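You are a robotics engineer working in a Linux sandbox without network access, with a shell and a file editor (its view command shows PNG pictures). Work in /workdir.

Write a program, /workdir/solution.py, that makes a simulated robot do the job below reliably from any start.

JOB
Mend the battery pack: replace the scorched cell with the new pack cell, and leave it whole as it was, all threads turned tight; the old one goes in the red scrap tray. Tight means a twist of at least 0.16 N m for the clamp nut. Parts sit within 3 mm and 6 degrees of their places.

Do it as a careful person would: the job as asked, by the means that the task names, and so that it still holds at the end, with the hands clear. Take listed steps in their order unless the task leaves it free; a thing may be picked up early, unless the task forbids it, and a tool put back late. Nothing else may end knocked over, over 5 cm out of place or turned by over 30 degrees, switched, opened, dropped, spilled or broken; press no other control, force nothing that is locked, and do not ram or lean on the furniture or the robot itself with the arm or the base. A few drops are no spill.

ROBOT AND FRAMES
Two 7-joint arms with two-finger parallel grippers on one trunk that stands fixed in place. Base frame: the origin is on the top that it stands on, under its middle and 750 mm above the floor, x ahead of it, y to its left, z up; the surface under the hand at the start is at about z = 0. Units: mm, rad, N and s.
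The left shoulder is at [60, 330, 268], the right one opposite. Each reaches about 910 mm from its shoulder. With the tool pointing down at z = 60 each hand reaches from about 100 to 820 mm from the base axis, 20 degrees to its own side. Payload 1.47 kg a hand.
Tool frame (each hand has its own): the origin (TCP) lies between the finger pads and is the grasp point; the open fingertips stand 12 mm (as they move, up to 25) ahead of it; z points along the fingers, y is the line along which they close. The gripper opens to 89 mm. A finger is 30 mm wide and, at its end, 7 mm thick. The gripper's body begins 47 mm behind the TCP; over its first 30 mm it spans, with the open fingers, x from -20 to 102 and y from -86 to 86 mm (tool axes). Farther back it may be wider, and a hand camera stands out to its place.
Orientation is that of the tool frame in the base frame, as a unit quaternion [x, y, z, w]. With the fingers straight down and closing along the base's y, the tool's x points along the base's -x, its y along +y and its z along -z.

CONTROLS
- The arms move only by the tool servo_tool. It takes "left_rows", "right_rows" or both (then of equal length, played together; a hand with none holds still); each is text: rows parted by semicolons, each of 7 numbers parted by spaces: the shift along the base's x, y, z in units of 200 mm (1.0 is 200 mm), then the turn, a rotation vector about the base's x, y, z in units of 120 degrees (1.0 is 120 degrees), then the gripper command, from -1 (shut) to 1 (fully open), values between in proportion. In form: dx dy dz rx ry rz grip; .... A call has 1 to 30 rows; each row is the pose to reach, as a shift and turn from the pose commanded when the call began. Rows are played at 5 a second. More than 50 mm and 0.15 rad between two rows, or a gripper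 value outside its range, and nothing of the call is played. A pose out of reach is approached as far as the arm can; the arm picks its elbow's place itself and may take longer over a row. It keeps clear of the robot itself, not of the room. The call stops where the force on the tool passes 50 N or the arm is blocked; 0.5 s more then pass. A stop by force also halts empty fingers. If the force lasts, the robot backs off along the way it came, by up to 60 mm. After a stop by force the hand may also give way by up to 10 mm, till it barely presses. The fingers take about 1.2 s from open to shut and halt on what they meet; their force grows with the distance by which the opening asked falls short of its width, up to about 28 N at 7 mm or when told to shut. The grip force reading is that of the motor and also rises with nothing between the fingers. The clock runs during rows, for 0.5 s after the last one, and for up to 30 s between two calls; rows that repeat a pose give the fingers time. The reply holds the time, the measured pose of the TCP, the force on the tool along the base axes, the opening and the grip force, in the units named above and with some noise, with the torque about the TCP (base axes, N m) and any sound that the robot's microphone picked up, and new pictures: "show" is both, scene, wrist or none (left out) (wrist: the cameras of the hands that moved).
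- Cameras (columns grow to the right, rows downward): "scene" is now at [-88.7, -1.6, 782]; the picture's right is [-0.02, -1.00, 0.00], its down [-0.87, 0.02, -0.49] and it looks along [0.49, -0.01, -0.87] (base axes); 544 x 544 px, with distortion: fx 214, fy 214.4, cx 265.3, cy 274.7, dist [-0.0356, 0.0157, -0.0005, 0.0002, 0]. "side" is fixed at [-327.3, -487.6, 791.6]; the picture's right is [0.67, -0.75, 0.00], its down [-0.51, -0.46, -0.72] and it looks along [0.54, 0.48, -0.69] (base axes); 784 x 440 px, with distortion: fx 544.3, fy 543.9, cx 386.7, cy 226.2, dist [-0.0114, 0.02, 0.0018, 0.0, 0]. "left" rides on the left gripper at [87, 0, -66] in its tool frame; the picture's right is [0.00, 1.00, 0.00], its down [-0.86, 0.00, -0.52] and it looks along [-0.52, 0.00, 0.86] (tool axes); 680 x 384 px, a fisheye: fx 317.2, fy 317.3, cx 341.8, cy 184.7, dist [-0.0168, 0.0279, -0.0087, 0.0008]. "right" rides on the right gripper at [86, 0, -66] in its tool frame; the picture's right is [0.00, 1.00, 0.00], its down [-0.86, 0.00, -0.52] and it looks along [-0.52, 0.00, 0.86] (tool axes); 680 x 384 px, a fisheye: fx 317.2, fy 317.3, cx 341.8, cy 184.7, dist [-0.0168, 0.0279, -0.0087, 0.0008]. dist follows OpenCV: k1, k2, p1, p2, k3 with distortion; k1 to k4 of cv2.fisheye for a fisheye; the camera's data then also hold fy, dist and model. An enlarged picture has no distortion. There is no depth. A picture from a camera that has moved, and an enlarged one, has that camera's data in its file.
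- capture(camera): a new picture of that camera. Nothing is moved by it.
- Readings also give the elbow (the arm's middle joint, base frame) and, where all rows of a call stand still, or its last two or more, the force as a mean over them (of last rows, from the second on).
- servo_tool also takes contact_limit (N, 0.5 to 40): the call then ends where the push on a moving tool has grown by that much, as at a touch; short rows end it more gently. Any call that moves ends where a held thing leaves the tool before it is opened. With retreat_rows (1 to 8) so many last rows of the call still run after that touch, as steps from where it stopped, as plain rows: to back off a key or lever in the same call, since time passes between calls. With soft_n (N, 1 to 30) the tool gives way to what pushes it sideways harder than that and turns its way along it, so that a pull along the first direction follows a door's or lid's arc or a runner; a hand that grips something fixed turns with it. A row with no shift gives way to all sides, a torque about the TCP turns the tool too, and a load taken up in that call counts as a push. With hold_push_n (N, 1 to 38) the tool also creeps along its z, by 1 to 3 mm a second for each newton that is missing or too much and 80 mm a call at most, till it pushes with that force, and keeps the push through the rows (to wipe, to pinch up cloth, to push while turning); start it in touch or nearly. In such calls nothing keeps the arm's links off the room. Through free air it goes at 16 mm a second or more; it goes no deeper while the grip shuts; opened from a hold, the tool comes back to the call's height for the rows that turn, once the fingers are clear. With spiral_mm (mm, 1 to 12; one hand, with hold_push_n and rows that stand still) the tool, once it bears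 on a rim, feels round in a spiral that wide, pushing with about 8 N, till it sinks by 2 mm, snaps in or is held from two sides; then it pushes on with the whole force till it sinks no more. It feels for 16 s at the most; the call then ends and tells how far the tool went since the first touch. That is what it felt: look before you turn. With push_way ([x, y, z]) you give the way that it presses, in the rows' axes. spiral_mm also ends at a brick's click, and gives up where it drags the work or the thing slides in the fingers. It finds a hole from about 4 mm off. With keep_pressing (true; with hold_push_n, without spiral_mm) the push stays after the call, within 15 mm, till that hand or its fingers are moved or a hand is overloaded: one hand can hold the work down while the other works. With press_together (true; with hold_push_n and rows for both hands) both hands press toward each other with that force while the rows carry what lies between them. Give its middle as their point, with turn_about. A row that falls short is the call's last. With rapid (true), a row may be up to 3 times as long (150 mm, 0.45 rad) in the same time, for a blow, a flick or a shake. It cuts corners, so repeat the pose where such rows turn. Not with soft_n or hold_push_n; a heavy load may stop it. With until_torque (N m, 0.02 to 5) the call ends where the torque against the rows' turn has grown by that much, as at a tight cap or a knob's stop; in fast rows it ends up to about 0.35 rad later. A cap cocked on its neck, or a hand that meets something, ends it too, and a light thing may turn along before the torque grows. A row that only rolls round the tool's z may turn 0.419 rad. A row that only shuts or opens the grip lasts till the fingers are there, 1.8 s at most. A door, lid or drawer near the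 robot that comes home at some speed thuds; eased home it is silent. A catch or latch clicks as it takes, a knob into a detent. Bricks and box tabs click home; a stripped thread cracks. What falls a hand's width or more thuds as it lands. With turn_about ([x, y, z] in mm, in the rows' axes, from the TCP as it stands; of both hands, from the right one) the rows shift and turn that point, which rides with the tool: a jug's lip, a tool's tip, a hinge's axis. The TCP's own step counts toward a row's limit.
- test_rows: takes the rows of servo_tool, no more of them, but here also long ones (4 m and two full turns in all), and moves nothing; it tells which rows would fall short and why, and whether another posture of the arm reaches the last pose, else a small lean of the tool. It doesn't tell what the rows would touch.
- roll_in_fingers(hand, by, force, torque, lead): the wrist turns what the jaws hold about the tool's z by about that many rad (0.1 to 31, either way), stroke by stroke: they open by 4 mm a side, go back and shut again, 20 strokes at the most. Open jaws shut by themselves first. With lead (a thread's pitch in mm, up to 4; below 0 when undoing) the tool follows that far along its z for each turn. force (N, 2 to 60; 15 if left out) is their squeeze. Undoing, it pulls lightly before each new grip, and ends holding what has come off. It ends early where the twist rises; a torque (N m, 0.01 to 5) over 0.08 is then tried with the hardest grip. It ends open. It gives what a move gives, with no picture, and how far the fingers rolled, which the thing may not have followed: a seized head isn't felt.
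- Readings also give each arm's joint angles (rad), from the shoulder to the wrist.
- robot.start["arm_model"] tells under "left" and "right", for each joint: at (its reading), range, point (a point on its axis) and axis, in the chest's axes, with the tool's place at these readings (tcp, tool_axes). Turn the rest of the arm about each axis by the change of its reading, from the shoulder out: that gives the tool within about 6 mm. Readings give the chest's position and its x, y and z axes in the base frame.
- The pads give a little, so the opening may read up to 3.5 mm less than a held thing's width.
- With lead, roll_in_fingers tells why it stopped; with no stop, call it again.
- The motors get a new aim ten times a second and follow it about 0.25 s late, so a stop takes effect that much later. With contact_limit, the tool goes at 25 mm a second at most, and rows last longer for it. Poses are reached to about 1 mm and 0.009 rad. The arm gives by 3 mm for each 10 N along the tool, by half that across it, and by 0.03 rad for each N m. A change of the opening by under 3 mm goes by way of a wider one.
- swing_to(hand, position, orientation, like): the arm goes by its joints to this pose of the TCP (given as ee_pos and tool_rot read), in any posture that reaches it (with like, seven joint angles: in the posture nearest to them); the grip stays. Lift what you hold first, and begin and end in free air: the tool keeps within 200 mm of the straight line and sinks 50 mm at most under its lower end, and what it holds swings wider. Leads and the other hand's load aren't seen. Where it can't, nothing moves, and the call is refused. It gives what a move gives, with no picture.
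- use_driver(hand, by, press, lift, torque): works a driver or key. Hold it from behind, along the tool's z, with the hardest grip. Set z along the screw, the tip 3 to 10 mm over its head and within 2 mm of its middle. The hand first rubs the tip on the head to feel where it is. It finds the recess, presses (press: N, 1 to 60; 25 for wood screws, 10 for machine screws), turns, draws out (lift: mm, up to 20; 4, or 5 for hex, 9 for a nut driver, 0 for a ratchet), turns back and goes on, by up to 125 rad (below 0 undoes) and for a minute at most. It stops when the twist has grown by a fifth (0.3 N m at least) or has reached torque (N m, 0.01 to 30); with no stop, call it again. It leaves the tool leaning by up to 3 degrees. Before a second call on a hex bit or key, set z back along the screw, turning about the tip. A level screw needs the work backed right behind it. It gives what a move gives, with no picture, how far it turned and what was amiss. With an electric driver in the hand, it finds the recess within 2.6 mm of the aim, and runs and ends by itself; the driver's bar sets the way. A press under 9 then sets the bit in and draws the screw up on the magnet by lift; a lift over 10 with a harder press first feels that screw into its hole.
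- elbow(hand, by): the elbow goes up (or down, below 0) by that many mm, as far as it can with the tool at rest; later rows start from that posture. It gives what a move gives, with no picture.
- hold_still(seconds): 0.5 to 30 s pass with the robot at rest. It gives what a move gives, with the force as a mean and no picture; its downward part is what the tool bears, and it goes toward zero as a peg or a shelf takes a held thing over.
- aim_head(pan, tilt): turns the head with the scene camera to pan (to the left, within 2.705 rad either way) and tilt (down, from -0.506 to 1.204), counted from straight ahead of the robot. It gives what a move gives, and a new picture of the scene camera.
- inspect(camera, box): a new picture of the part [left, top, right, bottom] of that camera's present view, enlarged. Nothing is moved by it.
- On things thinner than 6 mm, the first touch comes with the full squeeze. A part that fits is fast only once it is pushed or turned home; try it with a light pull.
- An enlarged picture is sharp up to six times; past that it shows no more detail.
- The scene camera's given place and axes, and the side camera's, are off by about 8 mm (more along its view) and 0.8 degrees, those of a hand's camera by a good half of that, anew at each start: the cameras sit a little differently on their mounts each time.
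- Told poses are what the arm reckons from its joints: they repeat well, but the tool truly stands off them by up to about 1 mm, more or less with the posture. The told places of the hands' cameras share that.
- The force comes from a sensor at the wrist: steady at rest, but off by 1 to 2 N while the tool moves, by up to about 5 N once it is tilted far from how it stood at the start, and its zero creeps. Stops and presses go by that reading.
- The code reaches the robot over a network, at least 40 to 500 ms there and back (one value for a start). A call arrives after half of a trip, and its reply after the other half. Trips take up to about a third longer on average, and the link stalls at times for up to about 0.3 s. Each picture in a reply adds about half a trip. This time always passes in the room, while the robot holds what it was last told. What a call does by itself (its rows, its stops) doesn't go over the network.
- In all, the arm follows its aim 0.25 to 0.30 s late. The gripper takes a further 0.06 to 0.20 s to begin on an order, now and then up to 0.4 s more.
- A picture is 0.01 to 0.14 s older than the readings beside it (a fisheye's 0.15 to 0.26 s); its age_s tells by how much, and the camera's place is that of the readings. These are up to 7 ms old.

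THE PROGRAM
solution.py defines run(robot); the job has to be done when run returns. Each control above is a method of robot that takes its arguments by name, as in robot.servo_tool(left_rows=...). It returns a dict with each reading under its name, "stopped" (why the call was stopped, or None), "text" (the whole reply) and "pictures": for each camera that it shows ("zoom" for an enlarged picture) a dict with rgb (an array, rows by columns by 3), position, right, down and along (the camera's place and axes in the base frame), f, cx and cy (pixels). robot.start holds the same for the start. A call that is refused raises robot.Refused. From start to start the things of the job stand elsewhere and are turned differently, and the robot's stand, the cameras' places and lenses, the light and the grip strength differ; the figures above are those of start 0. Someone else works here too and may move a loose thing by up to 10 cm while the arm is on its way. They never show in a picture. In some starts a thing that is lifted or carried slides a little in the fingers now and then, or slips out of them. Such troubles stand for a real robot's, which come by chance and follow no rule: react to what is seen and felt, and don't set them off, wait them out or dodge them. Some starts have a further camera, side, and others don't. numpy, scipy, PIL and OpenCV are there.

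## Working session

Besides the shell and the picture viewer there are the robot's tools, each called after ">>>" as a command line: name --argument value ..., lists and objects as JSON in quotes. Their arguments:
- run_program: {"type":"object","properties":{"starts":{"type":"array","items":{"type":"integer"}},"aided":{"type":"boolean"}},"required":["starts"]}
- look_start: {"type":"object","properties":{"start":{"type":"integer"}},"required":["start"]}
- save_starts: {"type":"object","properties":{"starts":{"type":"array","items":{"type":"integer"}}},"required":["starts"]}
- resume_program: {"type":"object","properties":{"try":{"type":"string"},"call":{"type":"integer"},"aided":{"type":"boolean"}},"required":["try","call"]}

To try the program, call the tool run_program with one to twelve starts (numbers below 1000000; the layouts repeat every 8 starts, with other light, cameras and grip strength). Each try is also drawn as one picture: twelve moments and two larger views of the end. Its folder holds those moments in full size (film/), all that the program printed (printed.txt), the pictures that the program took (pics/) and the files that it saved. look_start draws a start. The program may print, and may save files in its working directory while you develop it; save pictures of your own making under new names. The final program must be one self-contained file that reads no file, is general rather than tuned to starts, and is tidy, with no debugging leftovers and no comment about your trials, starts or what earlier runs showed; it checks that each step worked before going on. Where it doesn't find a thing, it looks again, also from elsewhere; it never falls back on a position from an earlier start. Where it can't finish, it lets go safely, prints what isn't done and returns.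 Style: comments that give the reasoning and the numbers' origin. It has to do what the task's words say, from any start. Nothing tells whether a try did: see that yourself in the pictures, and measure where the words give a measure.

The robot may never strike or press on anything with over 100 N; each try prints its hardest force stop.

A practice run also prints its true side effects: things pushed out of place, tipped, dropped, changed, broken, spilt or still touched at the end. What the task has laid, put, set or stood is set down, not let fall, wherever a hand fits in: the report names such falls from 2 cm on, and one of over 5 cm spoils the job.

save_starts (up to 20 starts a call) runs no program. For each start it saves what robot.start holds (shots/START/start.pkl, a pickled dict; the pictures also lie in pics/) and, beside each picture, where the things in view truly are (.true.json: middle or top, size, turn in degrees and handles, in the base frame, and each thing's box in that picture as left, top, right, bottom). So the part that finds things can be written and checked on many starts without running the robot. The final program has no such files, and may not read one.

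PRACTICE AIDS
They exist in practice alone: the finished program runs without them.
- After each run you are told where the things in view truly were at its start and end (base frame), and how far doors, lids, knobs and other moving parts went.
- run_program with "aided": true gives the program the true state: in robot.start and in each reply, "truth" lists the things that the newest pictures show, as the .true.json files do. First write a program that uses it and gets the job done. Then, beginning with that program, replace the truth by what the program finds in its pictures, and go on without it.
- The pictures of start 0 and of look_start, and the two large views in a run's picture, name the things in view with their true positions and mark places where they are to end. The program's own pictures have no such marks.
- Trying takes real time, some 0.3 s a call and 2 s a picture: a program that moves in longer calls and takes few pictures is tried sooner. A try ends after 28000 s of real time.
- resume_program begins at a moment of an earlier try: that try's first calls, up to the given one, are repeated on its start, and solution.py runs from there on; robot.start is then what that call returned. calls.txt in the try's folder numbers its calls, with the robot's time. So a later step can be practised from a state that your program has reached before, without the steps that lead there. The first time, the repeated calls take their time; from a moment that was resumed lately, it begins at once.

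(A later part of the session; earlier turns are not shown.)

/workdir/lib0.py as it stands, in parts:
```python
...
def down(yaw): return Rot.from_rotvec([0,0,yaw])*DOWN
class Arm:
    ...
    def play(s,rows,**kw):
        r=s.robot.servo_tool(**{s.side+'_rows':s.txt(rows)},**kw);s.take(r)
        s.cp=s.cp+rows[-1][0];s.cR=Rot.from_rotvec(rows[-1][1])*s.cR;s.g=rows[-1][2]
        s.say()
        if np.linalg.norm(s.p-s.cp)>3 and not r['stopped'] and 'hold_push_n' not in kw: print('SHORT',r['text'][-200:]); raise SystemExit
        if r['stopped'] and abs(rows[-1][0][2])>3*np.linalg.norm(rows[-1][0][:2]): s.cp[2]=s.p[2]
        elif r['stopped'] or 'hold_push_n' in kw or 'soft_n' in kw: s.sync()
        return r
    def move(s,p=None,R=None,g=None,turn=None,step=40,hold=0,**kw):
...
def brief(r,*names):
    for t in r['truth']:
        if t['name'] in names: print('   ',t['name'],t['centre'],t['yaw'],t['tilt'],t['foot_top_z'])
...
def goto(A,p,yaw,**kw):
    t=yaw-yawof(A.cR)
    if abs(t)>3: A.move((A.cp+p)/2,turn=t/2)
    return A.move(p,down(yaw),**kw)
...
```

```bash
cd /workdir && ls && cat lib0.py && cat e.py && cat geo.py && cat pr.sh && ls runs
```

```text
e.py
geo.py
kin.py
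lib0.py
m.png
m2.png
mont.py
pics
pr.sh
runs
shots
solution.py
start0
summ.py
import numpy as np, cv2, time
T0=time.time()
from scipy.spatial.transform import Rotation as Rot
np.set_printoptions(precision=2,suppress=True,linewidth=200)
DOWN=Rot.from_quat([0,1,0,0])
def down(yaw): return Rot.from_rotvec([0,0,yaw])*DOWN
class Arm:
    def __init__(s,robot,side):
        s.robot=robot;s.side=side;s.take(robot.start);s.cp=s.p.copy();s.cR=s.R;s.g=s.w if robot.start[side+'_grasp_force']<5 else 0
    def take(s,r):
        k=s.side+'_'
        s.r=r;s.p=np.array(r[k+'ee_pos']);s.R=Rot.from_quat(r[k+'tool_rot']);s.f=np.array(r.get(k+'mean force',r[k+'force']));s.t=np.array(r[k+'torque']);s.w=r[k+'gripper_width'];s.q=np.array(r[k+'joint angles'])
    def sync(s): s.cp=s.p.copy();s.cR=s.R
    def txt(s,rows): return ';'.join(' '.join('%.5f'%v for v in [*(np.array(d)/200),*(np.array(w)/np.radians(120)),np.clip(g/44.5-1,-1,1)]) for d,w,g in rows)
    def say(s,tag=''):
        extra={k:v for k,v in s.r.items() if not k.startswith(('left','right','chest','head')) and k not in('text','pictures','truth','time','stopped')}
        print(s.robot._n,int(time.time()-T0),tag,'t',s.r['time'],s.side,'p',s.p,'err',s.p-s.cp,'rerr',np.degrees((s.R*s.cR.inv()).as_rotvec()),'f',s.f,'tq',s.t,'w',s.w,'gf',s.r[s.side+'_grasp_force'],'q',s.q,(s.r['stopped'] or '')[:80],extra or '')
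    def play(s,rows,**kw):
        r=s.robot.servo_tool(**{s.side+'_rows':s.txt(rows)},**kw);s.take(r)
        s.cp=s.cp+rows[-1][0];s.cR=Rot.from_rotvec(rows[-1][1])*s.cR;s.g=rows[-1][2]
        s.say()
        if np.linalg.norm(s.p-s.cp)>3 and not r['stopped'] and 'hold_push_n' not in kw: print('SHORT',r['text'][-200:]); raise SystemExit
        if r['stopped'] and abs(rows[-1][0][2])>3*np.linalg.norm(rows[-1][0][:2]): s.cp[2]=s.p[2]
        elif r['stopped'] or 'hold_push_n' in kw or 'soft_n' in kw: s.sync()
        return r
    def move(s,p=None,R=None,g=None,turn=None,step=40,hold=0,**kw):
        d=np.zeros(3) if p is None else np.array(p,float)-s.cp
        w=np.zeros(3) if R is None else (R*s.cR.inv()).as_rotvec()
        if turn is not None: w=np.array([0,0,turn],float)
        g=s.g if g is None else g
        n=int(max(1,np.ceil(np.linalg.norm(d)/step),np.ceil(np.linalg.norm(w)/0.14)))
        k=int(np.ceil((n+hold)/30));n=int(np.ceil(n/k))
        for j in range(k):
            kk=dict(kw)
            if j<k-1: kk.pop('show',None)
            r=s.play([(d/k*min(i,n)/n,w/k*min(i,n)/n,g) for i in range(1,n+1+(hold if j==k-1 else 0))],**kk)
            if r['stopped']: break
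        return r
    def test(s,poses,g=None):
        g=s.g if g is None else g
        r=s.robot.test_rows(**{s.side+'_rows':s.txt([(np.array(p)-s.cp,(R*s.cR.inv()).as_rotvec(),g) for p,R in poses])})
        return r['text']
def truth(r,name): return [t for t in r['truth'] if t['name']==name]
def brief(r,*names):
    for t in r['truth']:
        if t['name'] in names: print('   ',t['name'],t['centre'],t['yaw'],t['tilt'],t['foot_top_z'])
Z=np.array([0,0,1.]);rad=np.radians
def yawof(R): 
    y=(R*DOWN.inv()).as_rotvec()[2]
    return y+2*np.pi if y<-1.2 else y
def goto(A,p,yaw,**kw):
    t=yaw-yawof(A.cR)
    if abs(t)>3: A.move((A.cp+p)/2,turn=t/2)
    return A.move(p,down(yaw),**kw)
def pix(A,P):
    c=A.robot.start['pictures'][A.side];k=A.side+'_'
    R0=Rot.from_quat(A.robot.start[k+'tool_rot']);p0=np.array(A.robot.start[k+'ee_pos'])
    Q=R0.apply(A.R.inv().apply(np.array(P,float).reshape(-1,3)-A.p))+p0-c['position']
    Q=np.stack([Q@c['right'],Q@c['down'],Q@c['along']],1)
    return cv2.fisheye.projectPoints(Q.reshape(-1,1,3),np.zeros(3),np.zeros(3),np.array([[c['f'],0,c['cx']],[0,c['fy'],c['cy']],[0,0,1]]),np.array(c['dist'],float))[0].reshape(-1,2)
def zoom(A,P,half=32):
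    u,v=pix(A,P)[0];u=int(np.clip(u,half,680-half));v=int(np.clip(v,half,384-half))
    r=A.robot.inspect(camera=A.side,box=[u-half,v-half,u+half,v+half]);print('   zoom',u,v,r['text']);return r
def run(robot):
    L=Arm(robot,'left');robot.start['pictures']=robot.capture(camera='left')['pictures']
    C=np.array([108.2,-9.4,0]);Y=rad(91);U=np.array([np.cos(Y),np.sin(Y),0])
    T=np.array([210,-345,0])
    L.move([190,-150,210],down(rad(150)));L.move([215,-250,150]);L.move(T+Z*135,hold=2,show='wrist');L.move(T+Z*92);L.move(T+Z*75,contact_limit=2,step=1.5)
    L.move(g=32);r=L.move(T+Z*135,hold=2,show='wrist');brief(r,'scorched cell')
    L.move([215,-250,170]);L.move([180,-100,220]);L.move([200,200,230],down(rad(180)))
    N=np.array([201,337,0]);G=down(rad(180))*Rot.from_rotvec([0,rad(-15),0])
    L.move(N+Z*180,G,g=40,hold=2,show='wrist');zoom(L,N+Z*69,60)
    L.move(N+Z*120,G,g=40,hold=2,show='wrist');zoom(L,N+Z*69,60)
    off=-G.apply([0,0,25])
    L.move(N+Z*80+off);L.move(N+Z*57+off,contact_limit=3,step=5);L.move(g=0,hold=2)
    r=L.move(N+Z*190+off,step=10,hold=2,show='wrist');brief(r,'pack cell');robot.inspect(camera='left',box=[230,100,450,320])
    G=down(Y)*Rot.from_rotvec([0,rad(-15),0]);off=-G.apply([0,0,25]);c=C-13*U
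    L.move([200,200,230]);L.move(c+Z*190+off,G);L.move(c+Z*(53+80)+off,hold=2);robot.inspect(camera='left',box=[230,100,450,320])
    r=L.move(c+Z*70+off,step=2,contact_limit=3,show='wrist');brief(r,'pack cell')
    L.move(g=25);r=L.move(c+Z*165+off,show='wrist');brief(r,'pack cell')
    spots=[(np.array([171.5,-177.7,0]),rad(98)),(np.array([119.5,-173.7,0]),rad(98))]
    for name,w,tip,k,h in [('pack lid',40,98,0,0),('protection board',34,90,0,10),('pressure pad',26,82,1,0),('copper bus bar',18,76,1,8)][::-1]:
        P,a=spots[k]
        L.move(P+Z*170,down(a),g=w+9);L.move(P+Z*(45+h));L.move(P+Z*(25.7+h),contact_limit=3,step=4);L.move(g=0)
        L.move(P+Z*155,step=15);L.move(C+Z*155,down(Y));L.move(C+Z*147,hold=2)
        r=L.move(C+Z*(tip+22),step=2,contact_limit=4,show='wrist');brief(r,name,'battery pack base')
        if L.p[2]>tip+27: return
        L.move(g=w+6);L.move(C+Z*170)
    S=rad(270)
    for s,spot in ((1,[20,-96,0]),(-1,[-24.6,-115,0])):
        N=C+s*64*U
        goto(L,np.array([130,spot[1]-10,170]),rad(180),g=38);L.move(spot+Z*170);L.move(spot+Z*50);L.move(spot+Z*27.8,step=5);L.move(g=0);L.move(spot+Z*170);L.move([130,spot[1]-10,170])
        goto(L,N+Z*170,rad(250));L.move(N+Z*150);r=L.move(N+Z*135,step=1,contact_limit=2,show='wrist');brief(r,'clamp nut','battery pack base')
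        for k in range(12):
            if k: L.play([(0*Z,0*Z,34)]+[(Z*0,Z*S*i/12,34) for i in range(1,13)]);L.move(g=0)
            n=12 if k<6 else 28
            r=L.play([(-Z*0.75*i/n,-Z*S*i/n,0) for i in range(1,n+1)],until_torque=0.1,show='wrist')
            print([(t['centre'],t['yaw'],t['tilt']) for t in r['truth'] if t['name'] in('clamp nut','battery pack base') and t['centre'][2]>50])
            if r['stopped']: print(r['stopped']);break
        L.move(hold=3)
        if s==-1 or k<6: break
        for k in range(12):
            r=L.move(turn=-0.05,hold=3,show='wrist')
            print([(t['centre'],t['yaw'],t['tilt']) for t in r['truth'] if t['name'] in('clamp nut','battery pack base') and t['centre'][2]>50])
            if abs(L.t[2])>0.27: break
        L.move(g=36);L.move(N+Z*170)
    print('\n'*3+' '*2000)
import json, numpy as np, cv2
from PIL import Image
def load(p):
    d=json.load(open(p.replace('.png','.json')))
    for k in ('position','right','down','along'): d[k]=np.array(d[k],float)
    d['rgb']=np.array(Image.open(p).convert('RGB'))
    return d
def K(c): return np.array([[c['f'],0,c['cx']],[0,c.get('fy',c['f']),c['cy']],[0,0,1.]])
def ray(c,uv):
    uv=np.array(uv,float).reshape(-1,1,2)
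    if c.get('model')=='fisheye': n=cv2.fisheye.undistortPoints(uv,K(c),np.array(c['dist'],float))
    else: n=cv2.undistortPoints(uv,K(c),np.array(c.get('dist',[0,0,0,0]),float))
    n=n.reshape(-1,2)
    d=n[:,:1]*c['right']+n[:,1:]*c['down']+c['along']
    return d/np.linalg.norm(d,axis=1,keepdims=True)
def onz(c,uv,z):
    d=ray(c,uv); return c['position']+d*((z-c['position'][2])/d[:,2:])
def proj(c,P):
    P=np.array(P,float).reshape(-1,3)-c['position']
    Q=np.stack([P@c['right'],P@c['down'],P@c['along']],1)
    if c.get('model')=='fisheye': return cv2.fisheye.projectPoints(Q.reshape(-1,1,3),np.zeros(3),np.zeros(3),K(c),np.array(c['dist'],float))[0].reshape(-1,2)
    return cv2.projectPoints(Q,np.zeros(3),np.zeros(3),K(c),np.array(c.get('dist',[0,0,0,0]),float))[0].reshape(-1,2)
def tri(obs):
    A=np.zeros((3,3));b=np.zeros(3)
    for c,uv in obs:
        d=ray(c,uv)[0];M=np.eye(3)-np.outer(d,d);A+=M;b+=M@c['position']
    return np.linalg.solve(A,b)
d=${1:-$(ls -d runs/* | tail -1)}; echo $d; cat $d/printed.txt | sed 's/rerr \[[^]]*\]//; s/ q \[[^]]*\]//; s/  */ /g; s/None {}//; s/right p//; s/left p//' | cut -c1-200
002_start0
003_start0
004_start3
005_start0
006_start0
007_start1
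008_start1
009_start3
010_start3
011_start3
```

View /workdir/start0/pics/000_scene.png

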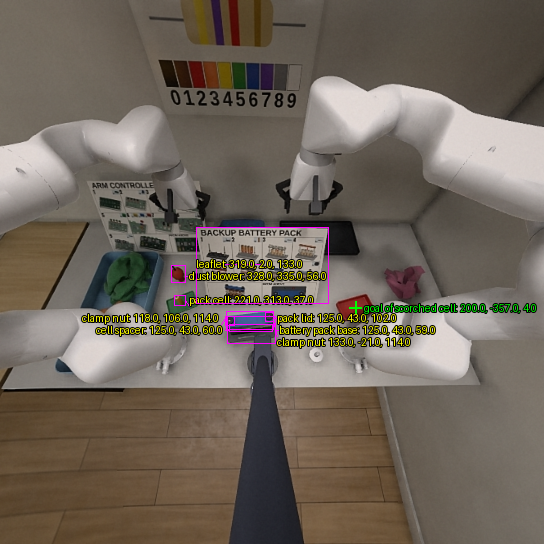

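```bash
cd /workdir && bash pr.sh | tail -50; tail -12 runs/011_start3/calls.txt; ls runs/011_start3 runs/011_start3/pics; nproc; free -g
```

```text
12 108 t 358.6  [198.9 199.9 229.2] err [-1.1 -0.1 -0.8] f [ 0.2 -0.6 0. ] tq [ 0.09 0.02 -0.01] w 32.0 gf 0.1 
13 111 t 360.4  [200.4 337.2 179.7] err [-0.6 0.2 -0.3] f [ 0.69 0.5 -0.24] tq [ 0.02 0.07 -0.01] w 40.0 gf 0.0 
 zoom 342 113 5.22 times; it has an f, cx and cy of its own
15 113 t 362.3  [200.4 337. 120. ] err [-0.6 0. 0. ] f [ 0.78 0.08 -0.61] tq [ 0.04 0.06 -0.02] w 40.0 gf 0.1 
 zoom 342 189 5.51 times; it has an f, cx and cy of its own
17 115 t 363.6  [206.8 337. 104. ] err [-0.67 0. -0.15] f [ 0.3 -0.1 0. ] tq [ 0.01 0.04 -0.01] w 40.0 gf 0.0 
18 116 t 365.3  [207.1 337.1 80.5] err [-0.37 0.1 -0.65] f [ 0.6 -0.1 0.2] tq [ 0.01 0.1 -0.01] w 40.0 gf 0.1 
19 117 t 367.4  [207. 337.1 80.8] err [-0.47 0.1 -0.35] f [ 0.5 -0.24 0.16] tq [ 0.07 0.08 -0.02] w 18.4 gf 27.7 
20 121 t 371.3  [207.1 337. 213.8] err [-0.37 0. -0.35] f [ 0.44 0. -0.05] tq [ 0. 0.08 -0.01] w 18.4 gf 28.0 
 pack cell [108.0, 29.0, 43.0] -89.0 0 [10.0, 75.0]
 pack cell [108.0, 3.0, 43.0] -89.0 0 [10.0, 75.0]
 pack cell [201.0, 337.0, 170.0] -112.0 0 [137.0, 202.0]
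 pack cell [109.0, -48.0, 43.0] -89.0 0 [10.0, 75.0]
22 123 t 373.1  [199.5 199.5 230.2] err [-0.5 -0.5 0.2] f [ 0.3 -0.2 0. ] tq [ 0.02 0.02 -0.02] w 18.4 gf 28.0 
23 126 t 376.2  [108.3 -29. 214.5] err [-0.24 -0.13 0.35] f [ 0.4 0.1 -0.4] tq [0. 0.04 0. ] w 18.4 gf 27.8 
24 127 t 377.7  [108. -28.6 157. ] err [-0.54 0.27 -0.15] f [ 0.54 -0.21 -0.73] tq [-0.03 0.05 0. ] w 18.4 gf 27.8 
26 131 t 381.9  [108.6 -29. 125.5] err [ 0.06 -0.13 -0.15] f [ 0.3 -0.1 -0.3] tq [0.01 0.05 0.01] w 18.4 gf 28.2 
27 135 t 385.8  [108.2 -28.6 93.9] err [-0.34 0.27 -0.25] f [ 0.5 0. -0.4] tq [-0.02 0.07 0.01] w 18.4 gf 27.7 
 pack cell [108.0, 29.0, 43.0] -89.0 0 [10.0, 75.0]
 pack cell [108.0, 3.0, 43.0] -89.0 0 [10.0, 75.0]
 pack cell [108.0, -22.0, 50.0] 159.0 0 [17.0, 82.0]
 pack cell [109.0, -48.0, 43.0] -89.0 0 [10.0, 75.0]
28 136 t 387.5  [108.2 -28.6 94. ] err [-0.34 0.27 -0.15] f [ 0.47 -0.08 -0.13] tq [0.01 0.08 0.02] w 25.2 gf 0.1 
29 138 t 388.8  [108.1 -28.4 188.6] err [-0.44 0.47 -0.55] f [ 0.4 0.2 -0.4] tq [-0.02 0.05 0.01] w 25.2 gf 0.1 
 pack cell [108.0, 29.0, 43.0] -89.0 0 [10.0, 75.0]
 pack cell [108.0, 3.0, 43.0] -89.0 0 [10.0, 75.0]
 pack cell [108.0, -23.0, 43.0] 159.0 0 [10.0, 75.0]
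 pack cell [109.0, -48.0, 43.0] -89.0 0 [10.0, 75.0]
30 139 t 390.4  [ 119. -173.7 169.9] err [-0.5 0. -0.1] f [0.5 0. 0.2] tq [-0.02 0.07 -0.01] w 27.2 gf 0.0 
31 139 t 391.7  [ 118.6 -173.8 52.7] err [-0.9 -0.1 -0.3] f [ 0.2 -0.6 0.3] tq [0.08 0.06 0. ] w 27.2 gf 0.0 
32 140 t 393.4  [ 119.7 -173.7 33.6] err [ 0.2 0. -0.1] f [ 0.4 -0.4 0.5] tq [0.05 0.06 0. ] w 27.2 gf 0.0 
33 142 t 394.9  [ 119.6 -173.7 33.7] err [0.1 0. 0. ] f [ 0.33 -0.37 0.5 ] tq [ 0.07 0.08 -0.01] w 18.0 gf 27.5 
34 144 t 397.4  [ 119.2 -173.6 155.3] err [-0.3 0.1 0.3] f [ 0. -0.4 -1.6] tq [0.05 0. 0. ] w 18.0 gf 28.3 
35 145 t 399.1  [108.3 -8.7 155.3] err [0.1 0.7 0.3] f [-0.1 -0.2 -1.8] tq [ 0.03 -0.03 0. ] w 18.0 gf 28.3 
36 146 t 400.4  [107.9 -8.8 147.3] err [-0.3 0.6 0.3] f [ 0.31 -0.14 -1.23] tq [0.01 0.05 0. ] w 18.0 gf 28.0 
37 152 t 406.1  [108.1 -9. 101.2] err [-0.1 0.4 3.2] f [ 0.2 -0.3 -1.3] tq [0.03 0.02 0. ] w 18.0 gf 27.6 stopped in row 25 (left hand): the force on the tool changed by as much as was a {'stopped in 
 battery pack base [108.0, -10.0, 59.0] -89.0 0 [0.0, 118.0]
 copper bus bar [108.0, -9.0, 78.0] -89.0 0 [75.0, 82.0]
38 153 t 407.5  [108.2 -9. 101.3] err [0. 0.4 0.1] f [ 0.02 -0.33 -0.07] tq [ 0.03 -0.01 0. ] w 24.4 gf 0.0 
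39 154 t 408.8  [108.2 -8.9 170.2] err [0. 0.5 0.2] f [ 0.1 -0.6 0.3] tq [0.08 0.01 0. ] w 24.4 gf 0.0 
40 155 t 411.2  [ 119.2 -173.5 169.5] err [-0.3 0.2 -0.5] f [0.1 0.1 0.2] tq [-0.04 0.02 0. ] w 34.4 gf 0.1 
41 156 t 413.5  [ 119.8 -173.8 45. ] err [ 0.3 -0.1 0. ] f [0.3 0. 0.1] tq [0. 0.04 0. ] w 34.4 gf 0.0 
42 158 t 415.5  [ 119.7 -173.4 26.6] err [0.2 0.3 0.9] f [ 0.2 -0.3 0.1] tq [0.04 0.04 0. ] w 34.4 gf 0.0 stopped in row 5 (left hand): the force on the tool changed by as much as was as {'stopped in 
43 159 t 417.0  [ 119.7 -173.4 26.7] err [0.2 0.3 0.1] f [ 0.3 -0.19 0.26] tq [0. 0.08 0. ] w 26.0 gf 28.2 
44 161 t 419.5  [ 119.4 -173.4 154.7] err [-0.1 0.3 -0.3] f [ 0.3 -0.1 -0.6] tq [0.01 0.04 0. ] w 26.0 gf 28.1 
45 162 t 421.2  [107.9 -8.7 154.9] err [-0.3 0.7 -0.1] f [ 0.5 -0.3 -0.5] tq [0.05 0.08 0. ] w 26.0 gf 28.3 
46 163 t 422.7  [107.9 -9. 146.7] err [-0.3 0.4 -0.3] f [ 0.4 0.04 -0.57] tq [-0.06 0.07 0. ] w 26.0 gf 27.5 
47 166 t 424.2  [108.2 -9.3 142.5] err [ 0. 0.1 38.5] f [0.1 0.6 0.1] tq [-0.01 0.08 -0.02] w 26.0 gf 28.3 stopped in row 4 (left hand): the force on the tool changed by as much as was as {'stopped in
 battery pack base [108.0, -10.0, 59.0] -89.0 0 [0.0, 118.0]
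 pressure pad [108.0, -10.0, 120.0] -89.0 0 [116.0, 124.0]
200 400.4 s servo_tool
201 406.1 s servo_tool
202 407.5 s servo_tool
203 408.8 s servo_tool
204 411.2 s servo_tool
205 413.5 s servo_tool
206 415.5 s servo_tool
207 417.0 s servo_tool
208 419.5 s servo_tool
209 421.2 s servo_tool
210 422.7 s servo_tool
211 424.2 s servo_tool
runs/011_start3:
calls.txt
film
film.png
pics
printed.txt
solution.py

runs/011_start3/pics:
202_left.json
202_left.png
203_left.json
203_left.png
206_left.json
206_left.png
211_left.json
211_left.png
215_left.json
215_left.png
216_zoom.json
216_zoom.png
217_left.json
217_left.png
218_zoom.json
218_zoom.png
223_left.json
223_left.png
224_zoom.json
224_zoom.png
228_zoom.json
228_zoom.png
230_left.json
230_left.png
233_left.json
233_left.png
241_left.json
241_left.png
252_left.json
252_left.png
2
               total        used        free      shared  buff/cache   available
Mem:               3           0           3           0           0           3
Swap:              0           0           0
```

```bash
cd /workdir && cat > e.py <<'EOF'
def run(robot):
    L=Arm(robot,'left');robot.start['pictures']=robot.capture(camera='left')['pictures']
    C=np.array([108.2,-9.4,0]);Y=rad(91);U=np.array([np.cos(Y),np.sin(Y),0])
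    L.cR=down(Y);L.cp[:2]=C[:2]
    spots=[(np.array([171.5,-177.7,0]),rad(98)),(np.array([119.5,-173.7,0]),rad(98))]
    for name,w,tip,k,h in [('pack lid',40,98,0,0),('protection board',34,90,0,10),('pressure pad',26,82,1,0)][::-1]:
        P,a=spots[k]
        if w!=26:
            L.move(P+Z*170,down(a),g=w+9);L.move(P+Z*(45+h));L.move(P+Z*(26.5+h),contact_limit=3,step=4);L.move(g=0)
            L.move(P+Z*155,step=15);L.move(C+Z*155,down(Y));L.move(C+Z*147,hold=2,show='wrist')
        for z in (144,143,142,141,140,139,138):
            if z<L.cp[2]:
                L.move(C+Z*z,hold=3)
                if abs(L.f[2])>12: break
        if L.f[2]>5:
            r=L.play([(0*Z,0*Z,0)]*3,hold_push_n=8,spiral_mm=2,show='wrist');print(r['text'][-600:]);brief(r,name,'battery pack base')
        r=L.move(np.r_[L.cp[:2],tip+22],step=2,contact_limit=6,show='wrist');brief(r,name,'battery pack base')
        if L.p[2]>tip+28: return
        L.move(g=w+6);L.move(C+Z*170)
    S=rad(270)
    for s,spot in ((1,[20,-96,0]),(-1,[-24.6,-115,0])):
        N=C+s*64*U
        goto(L,np.array([130,spot[1]-10,170]),rad(180),g=38);L.move(spot+Z*170);L.move(spot+Z*50);L.move(spot+Z*27.8,step=5);L.move(g=0);L.move(spot+Z*170);L.move([130,spot[1]-10,170])
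        goto(L,N+Z*170,rad(250));L.move(N+Z*150);r=L.move(N+Z*135,step=1,contact_limit=2,show='wrist');brief(r,'clamp nut','battery pack base')
        for k in range(12):
            if k: L.play([(0*Z,0*Z,34)]+[(Z*0,Z*S*i/12,34) for i in range(1,13)]);L.move(g=0)
            n=12 if k<6 else 28
            r=L.play([(-Z*0.75*i/n,-Z*S*i/n,0) for i in range(1,n+1)],until_torque=0.1,show='wrist')
            print([(t['centre'],t['yaw'],t['tilt']) for t in r['truth'] if t['name'] in('clamp nut','battery pack base') and t['centre'][2]>50])
            if r['stopped']: print(r['stopped']);break
        L.move(hold=3)
        if s==-1 or k<6: break
        for k in range(12):
            r=L.move(turn=-0.05,hold=3,show='wrist')
            print([(t['centre'],t['yaw'],t['tilt']) for t in r['truth'] if t['name'] in('clamp nut','battery pack base') and t['centre'][2]>50])
            if abs(L.t[2])>0.27: break
        L.move(g=36);L.move(N+Z*170)
    print('\n'*3+' '*2000)
EOF
cat lib0.py e.py > solution.py
```

```text
(no output)
```

>>> resume_program --try "011_start3" --call 211 --aided true

```text
start 3: the program ran to its end; ended at 506 s after 47 calls; force stops 0; side effects: none; picture: runs/012_start3/film.png
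truly, at the start (base frame, mm): battery pack base middle [108.0, -10.0, 59.0], turned -89.0 degrees; pack cell middle [107.0, 29.0, 42.0], turned -89.0 degrees; pack cell middle [108.0, 3.0, 42.0], turned -89.0 degrees; pack cell middle [201.0, 337.0, 37.0], turned -112.0 degrees; pack cell middle [109.0, -49.0, 42.0], turned -89.0 degrees; cell spacer middle [108.0, -10.0, 60.0], turned -89.0 degrees; copper bus bar middle [108.0, -10.0, 78.0], turned -89.0 degrees; pressure pad middle [108.0, -10.0, 85.0], turned -89.0 degrees; protection board middle [108.0, -10.0, 94.0], turned -89.0 degrees; pack lid middle [108.0, -10.0, 102.0], turned -89.0 degrees; clamp nut middle [106.0, 54.0, 114.0], turned -89.0 degrees; clamp nut middle [110.0, -74.0, 114.0], turned -89.0 degrees; scorched cell middle [108.0, -23.0, 42.0], turned -89.0 degrees; red scrap tray top [204.0, -347.0, 4.0], turned -64.0 degrees; folded t-shirt middle [540.0, 98.0, 31.0], turned 1.0 degrees; leaflet middle [301.0, -9.0, 133.0], turned -89.0 degrees
truly, at the end (base frame, mm): battery pack base middle [108.0, -10.0, 59.0], turned -89.0 degrees; pack cell middle [108.0, 29.0, 43.0], turned -89.0 degrees; pack cell middle [108.0, 3.0, 43.0], turned -89.0 degrees; pack cell middle [108.0, -23.0, 43.0], turned 159.0 degrees; pack cell middle [109.0, -48.0, 43.0], turned -89.0 degrees; cell spacer middle [108.0, -9.0, 60.0], turned -89.0 degrees; copper bus bar middle [108.0, -10.0, 78.0], turned -89.0 degrees; pressure pad middle [108.0, -10.0, 85.0], turned -89.0 degrees; protection board middle [108.0, -10.0, 95.0], turned -89.0 degrees; pack lid middle [108.0, -10.0, 102.0], turned -89.0 degrees; clamp nut middle [31.0, -68.0, 8.0], turned 106.0 degrees; clamp nut middle [-25.0, -115.0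, 8.0], turned 113.0 degrees; scorched cell middle [210.0, -345.0, 37.0], turned -30.0 degrees; red scrap tray top [204.0, -347.0, 4.0], turned -64.0 degrees; output flange middle [28.0, -185.0, 25.0], turned -102.0 degrees; leaflet middle [301.0, -9.0, 133.0], turned -89.0 degrees
9  t 490.7 left p [107.8  -9.  139.9] err [-0.4  0.4 -0.1] rerr [-0.32 -0.16  0.3 ] f [ 0.21  0.17 -0.48] tq [-0.02  0.   -0.01] w 40.0 gf 27.5 q [ 0.46 -0.52  0.96  2.6   0.53  0.93 -0.54]  
40 131  t 492.2 left p [108.1  -9.1 138.4] err [-0.1  0.3 -0.6] rerr [-0.32 -0.16  0.3 ] f [ 0.19  0.38 -0.37] tq [-0.08  0.    0.  ] w 40.0 gf 27.0 q [ 0.46 -0.52  0.96  2.6   0.53  0.92 -0.54]  
41 132  t 493.7 left p [108.1  -8.9 137.3] err [-0.1  0.5 -0.7] rerr [-0.32 -0.16  0.3 ] f [ 0.07  0.5  -0.45] tq [-0.07  0.03  0.01] w 40.0 gf 27.3 q [ 0.46 -0.51  0.96  2.6   0.53  0.92 -0.53]  
42 136  t 496.3 left p [108.   -9.3 123.4] err [-0.2  0.1  3.4] rerr [-0.08 -0.08  0.3 ] f [0.2 0.5 1. ] tq [ 0.04  0.04 -0.01] w 40.0 gf 26.9 q [ 0.44 -0.47  1.    2.62  0.53  0.86 -0.52] stopped in row 9 (left hand): the force on the tool changed by as much as was as {'stopped in row 9 (left hand)': "the force on the tool changed by as much as was asked; the commanded pose now lies on the row's line, as far along as the tool got"}
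    battery pack base [108.0, -10.0, 59.0] -89.0 0 [0.0, 118.0]
    pack lid [108.0, -10.0, 102.0] -89.0 0 [97.0, 107.0]
43 137  t 497.7 left p [108.   -9.2 123.4] err [-0.2  0.2  0. ] rerr [-0.08 -0.08  0.3 ] f [0.27 0.31 0.32] tq [-0.03  0.03  0.  ] w 46.0 gf 0.0 q [ 0.44 -0.47  1.    2.62  0.53  0.86 -0.52]  
44 138  t 498.8 left p [107.8  -9.  170.6] err [-0.4  0.4  0.6] rerr [-0.32 -0.16  0.3 ] f [0.  0.2 0.2] tq [-0.05  0.01  0.  ] w 46.0 gf 0.0 q [ 0.49 -0.58  0.88  2.55  0.51  1.03 -0.53]  
45 139  t 501.9 left p [ 129.2 -106.2  169.9] err [-0.8 -0.2 -0.1] rerr [ 0.46 -0.23  0.23] f [-0.3  0.3 -0.1] tq [-0.06 -0.04  0.01] w 38.0 gf 0.0 q [-0.21 -0.59  1.48  2.2   0.65  1.11  0.92]  
46 140  t 503.2 left p [ 18.7 -96.1 170.5] err [-1.3 -0.1  0.5] rerr [ 0.23 -0.34  0.11] f [ 0.2  0.1 -0.3] tq [-0.02  0.06  0.  ] w 38.0 gf 0.1 q [ 0.09 -0.69  1.41  2.23  0.74  1.17  1.1 ]  
47 142  t 505.4 left p [ 18.8 -95.6  49.4] err [-1.2  0.4 -0.6] rerr [ 0.23 -0.23 -0.  ] f [0.4 0.  0.2] tq [0.   0.06 0.  ] w 38.0 gf 0.0 q [ 0.67  0.34  0.97  2.38 -0.5   0.63  2.03]  
48 142  t 506.3 left p [ 19.2 -95.8  49.8] err [-0.8  0.2 22. ] rerr [ 0.11 -0.34  0.11] f [0.1 0.1 0.2] tq [-0.03  0.02  0.  ] w 38.0 gf 0.1 q [ 0.67  0.34  0.98  2.38 -0.5   0.63  2.03]  
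SHORT 9, 444.0]
left joints allow a turn about the tool's z of: [2.618, 0.0]
chest position: [0.1, 0.0, 267.9]
chest axes: [[1.0, 0.0, 0.0], [0.0, 1.0, 0.0], [0.0, 0.0, 1.0]]
head pan, tilt: [-0.002, 1.201]
```

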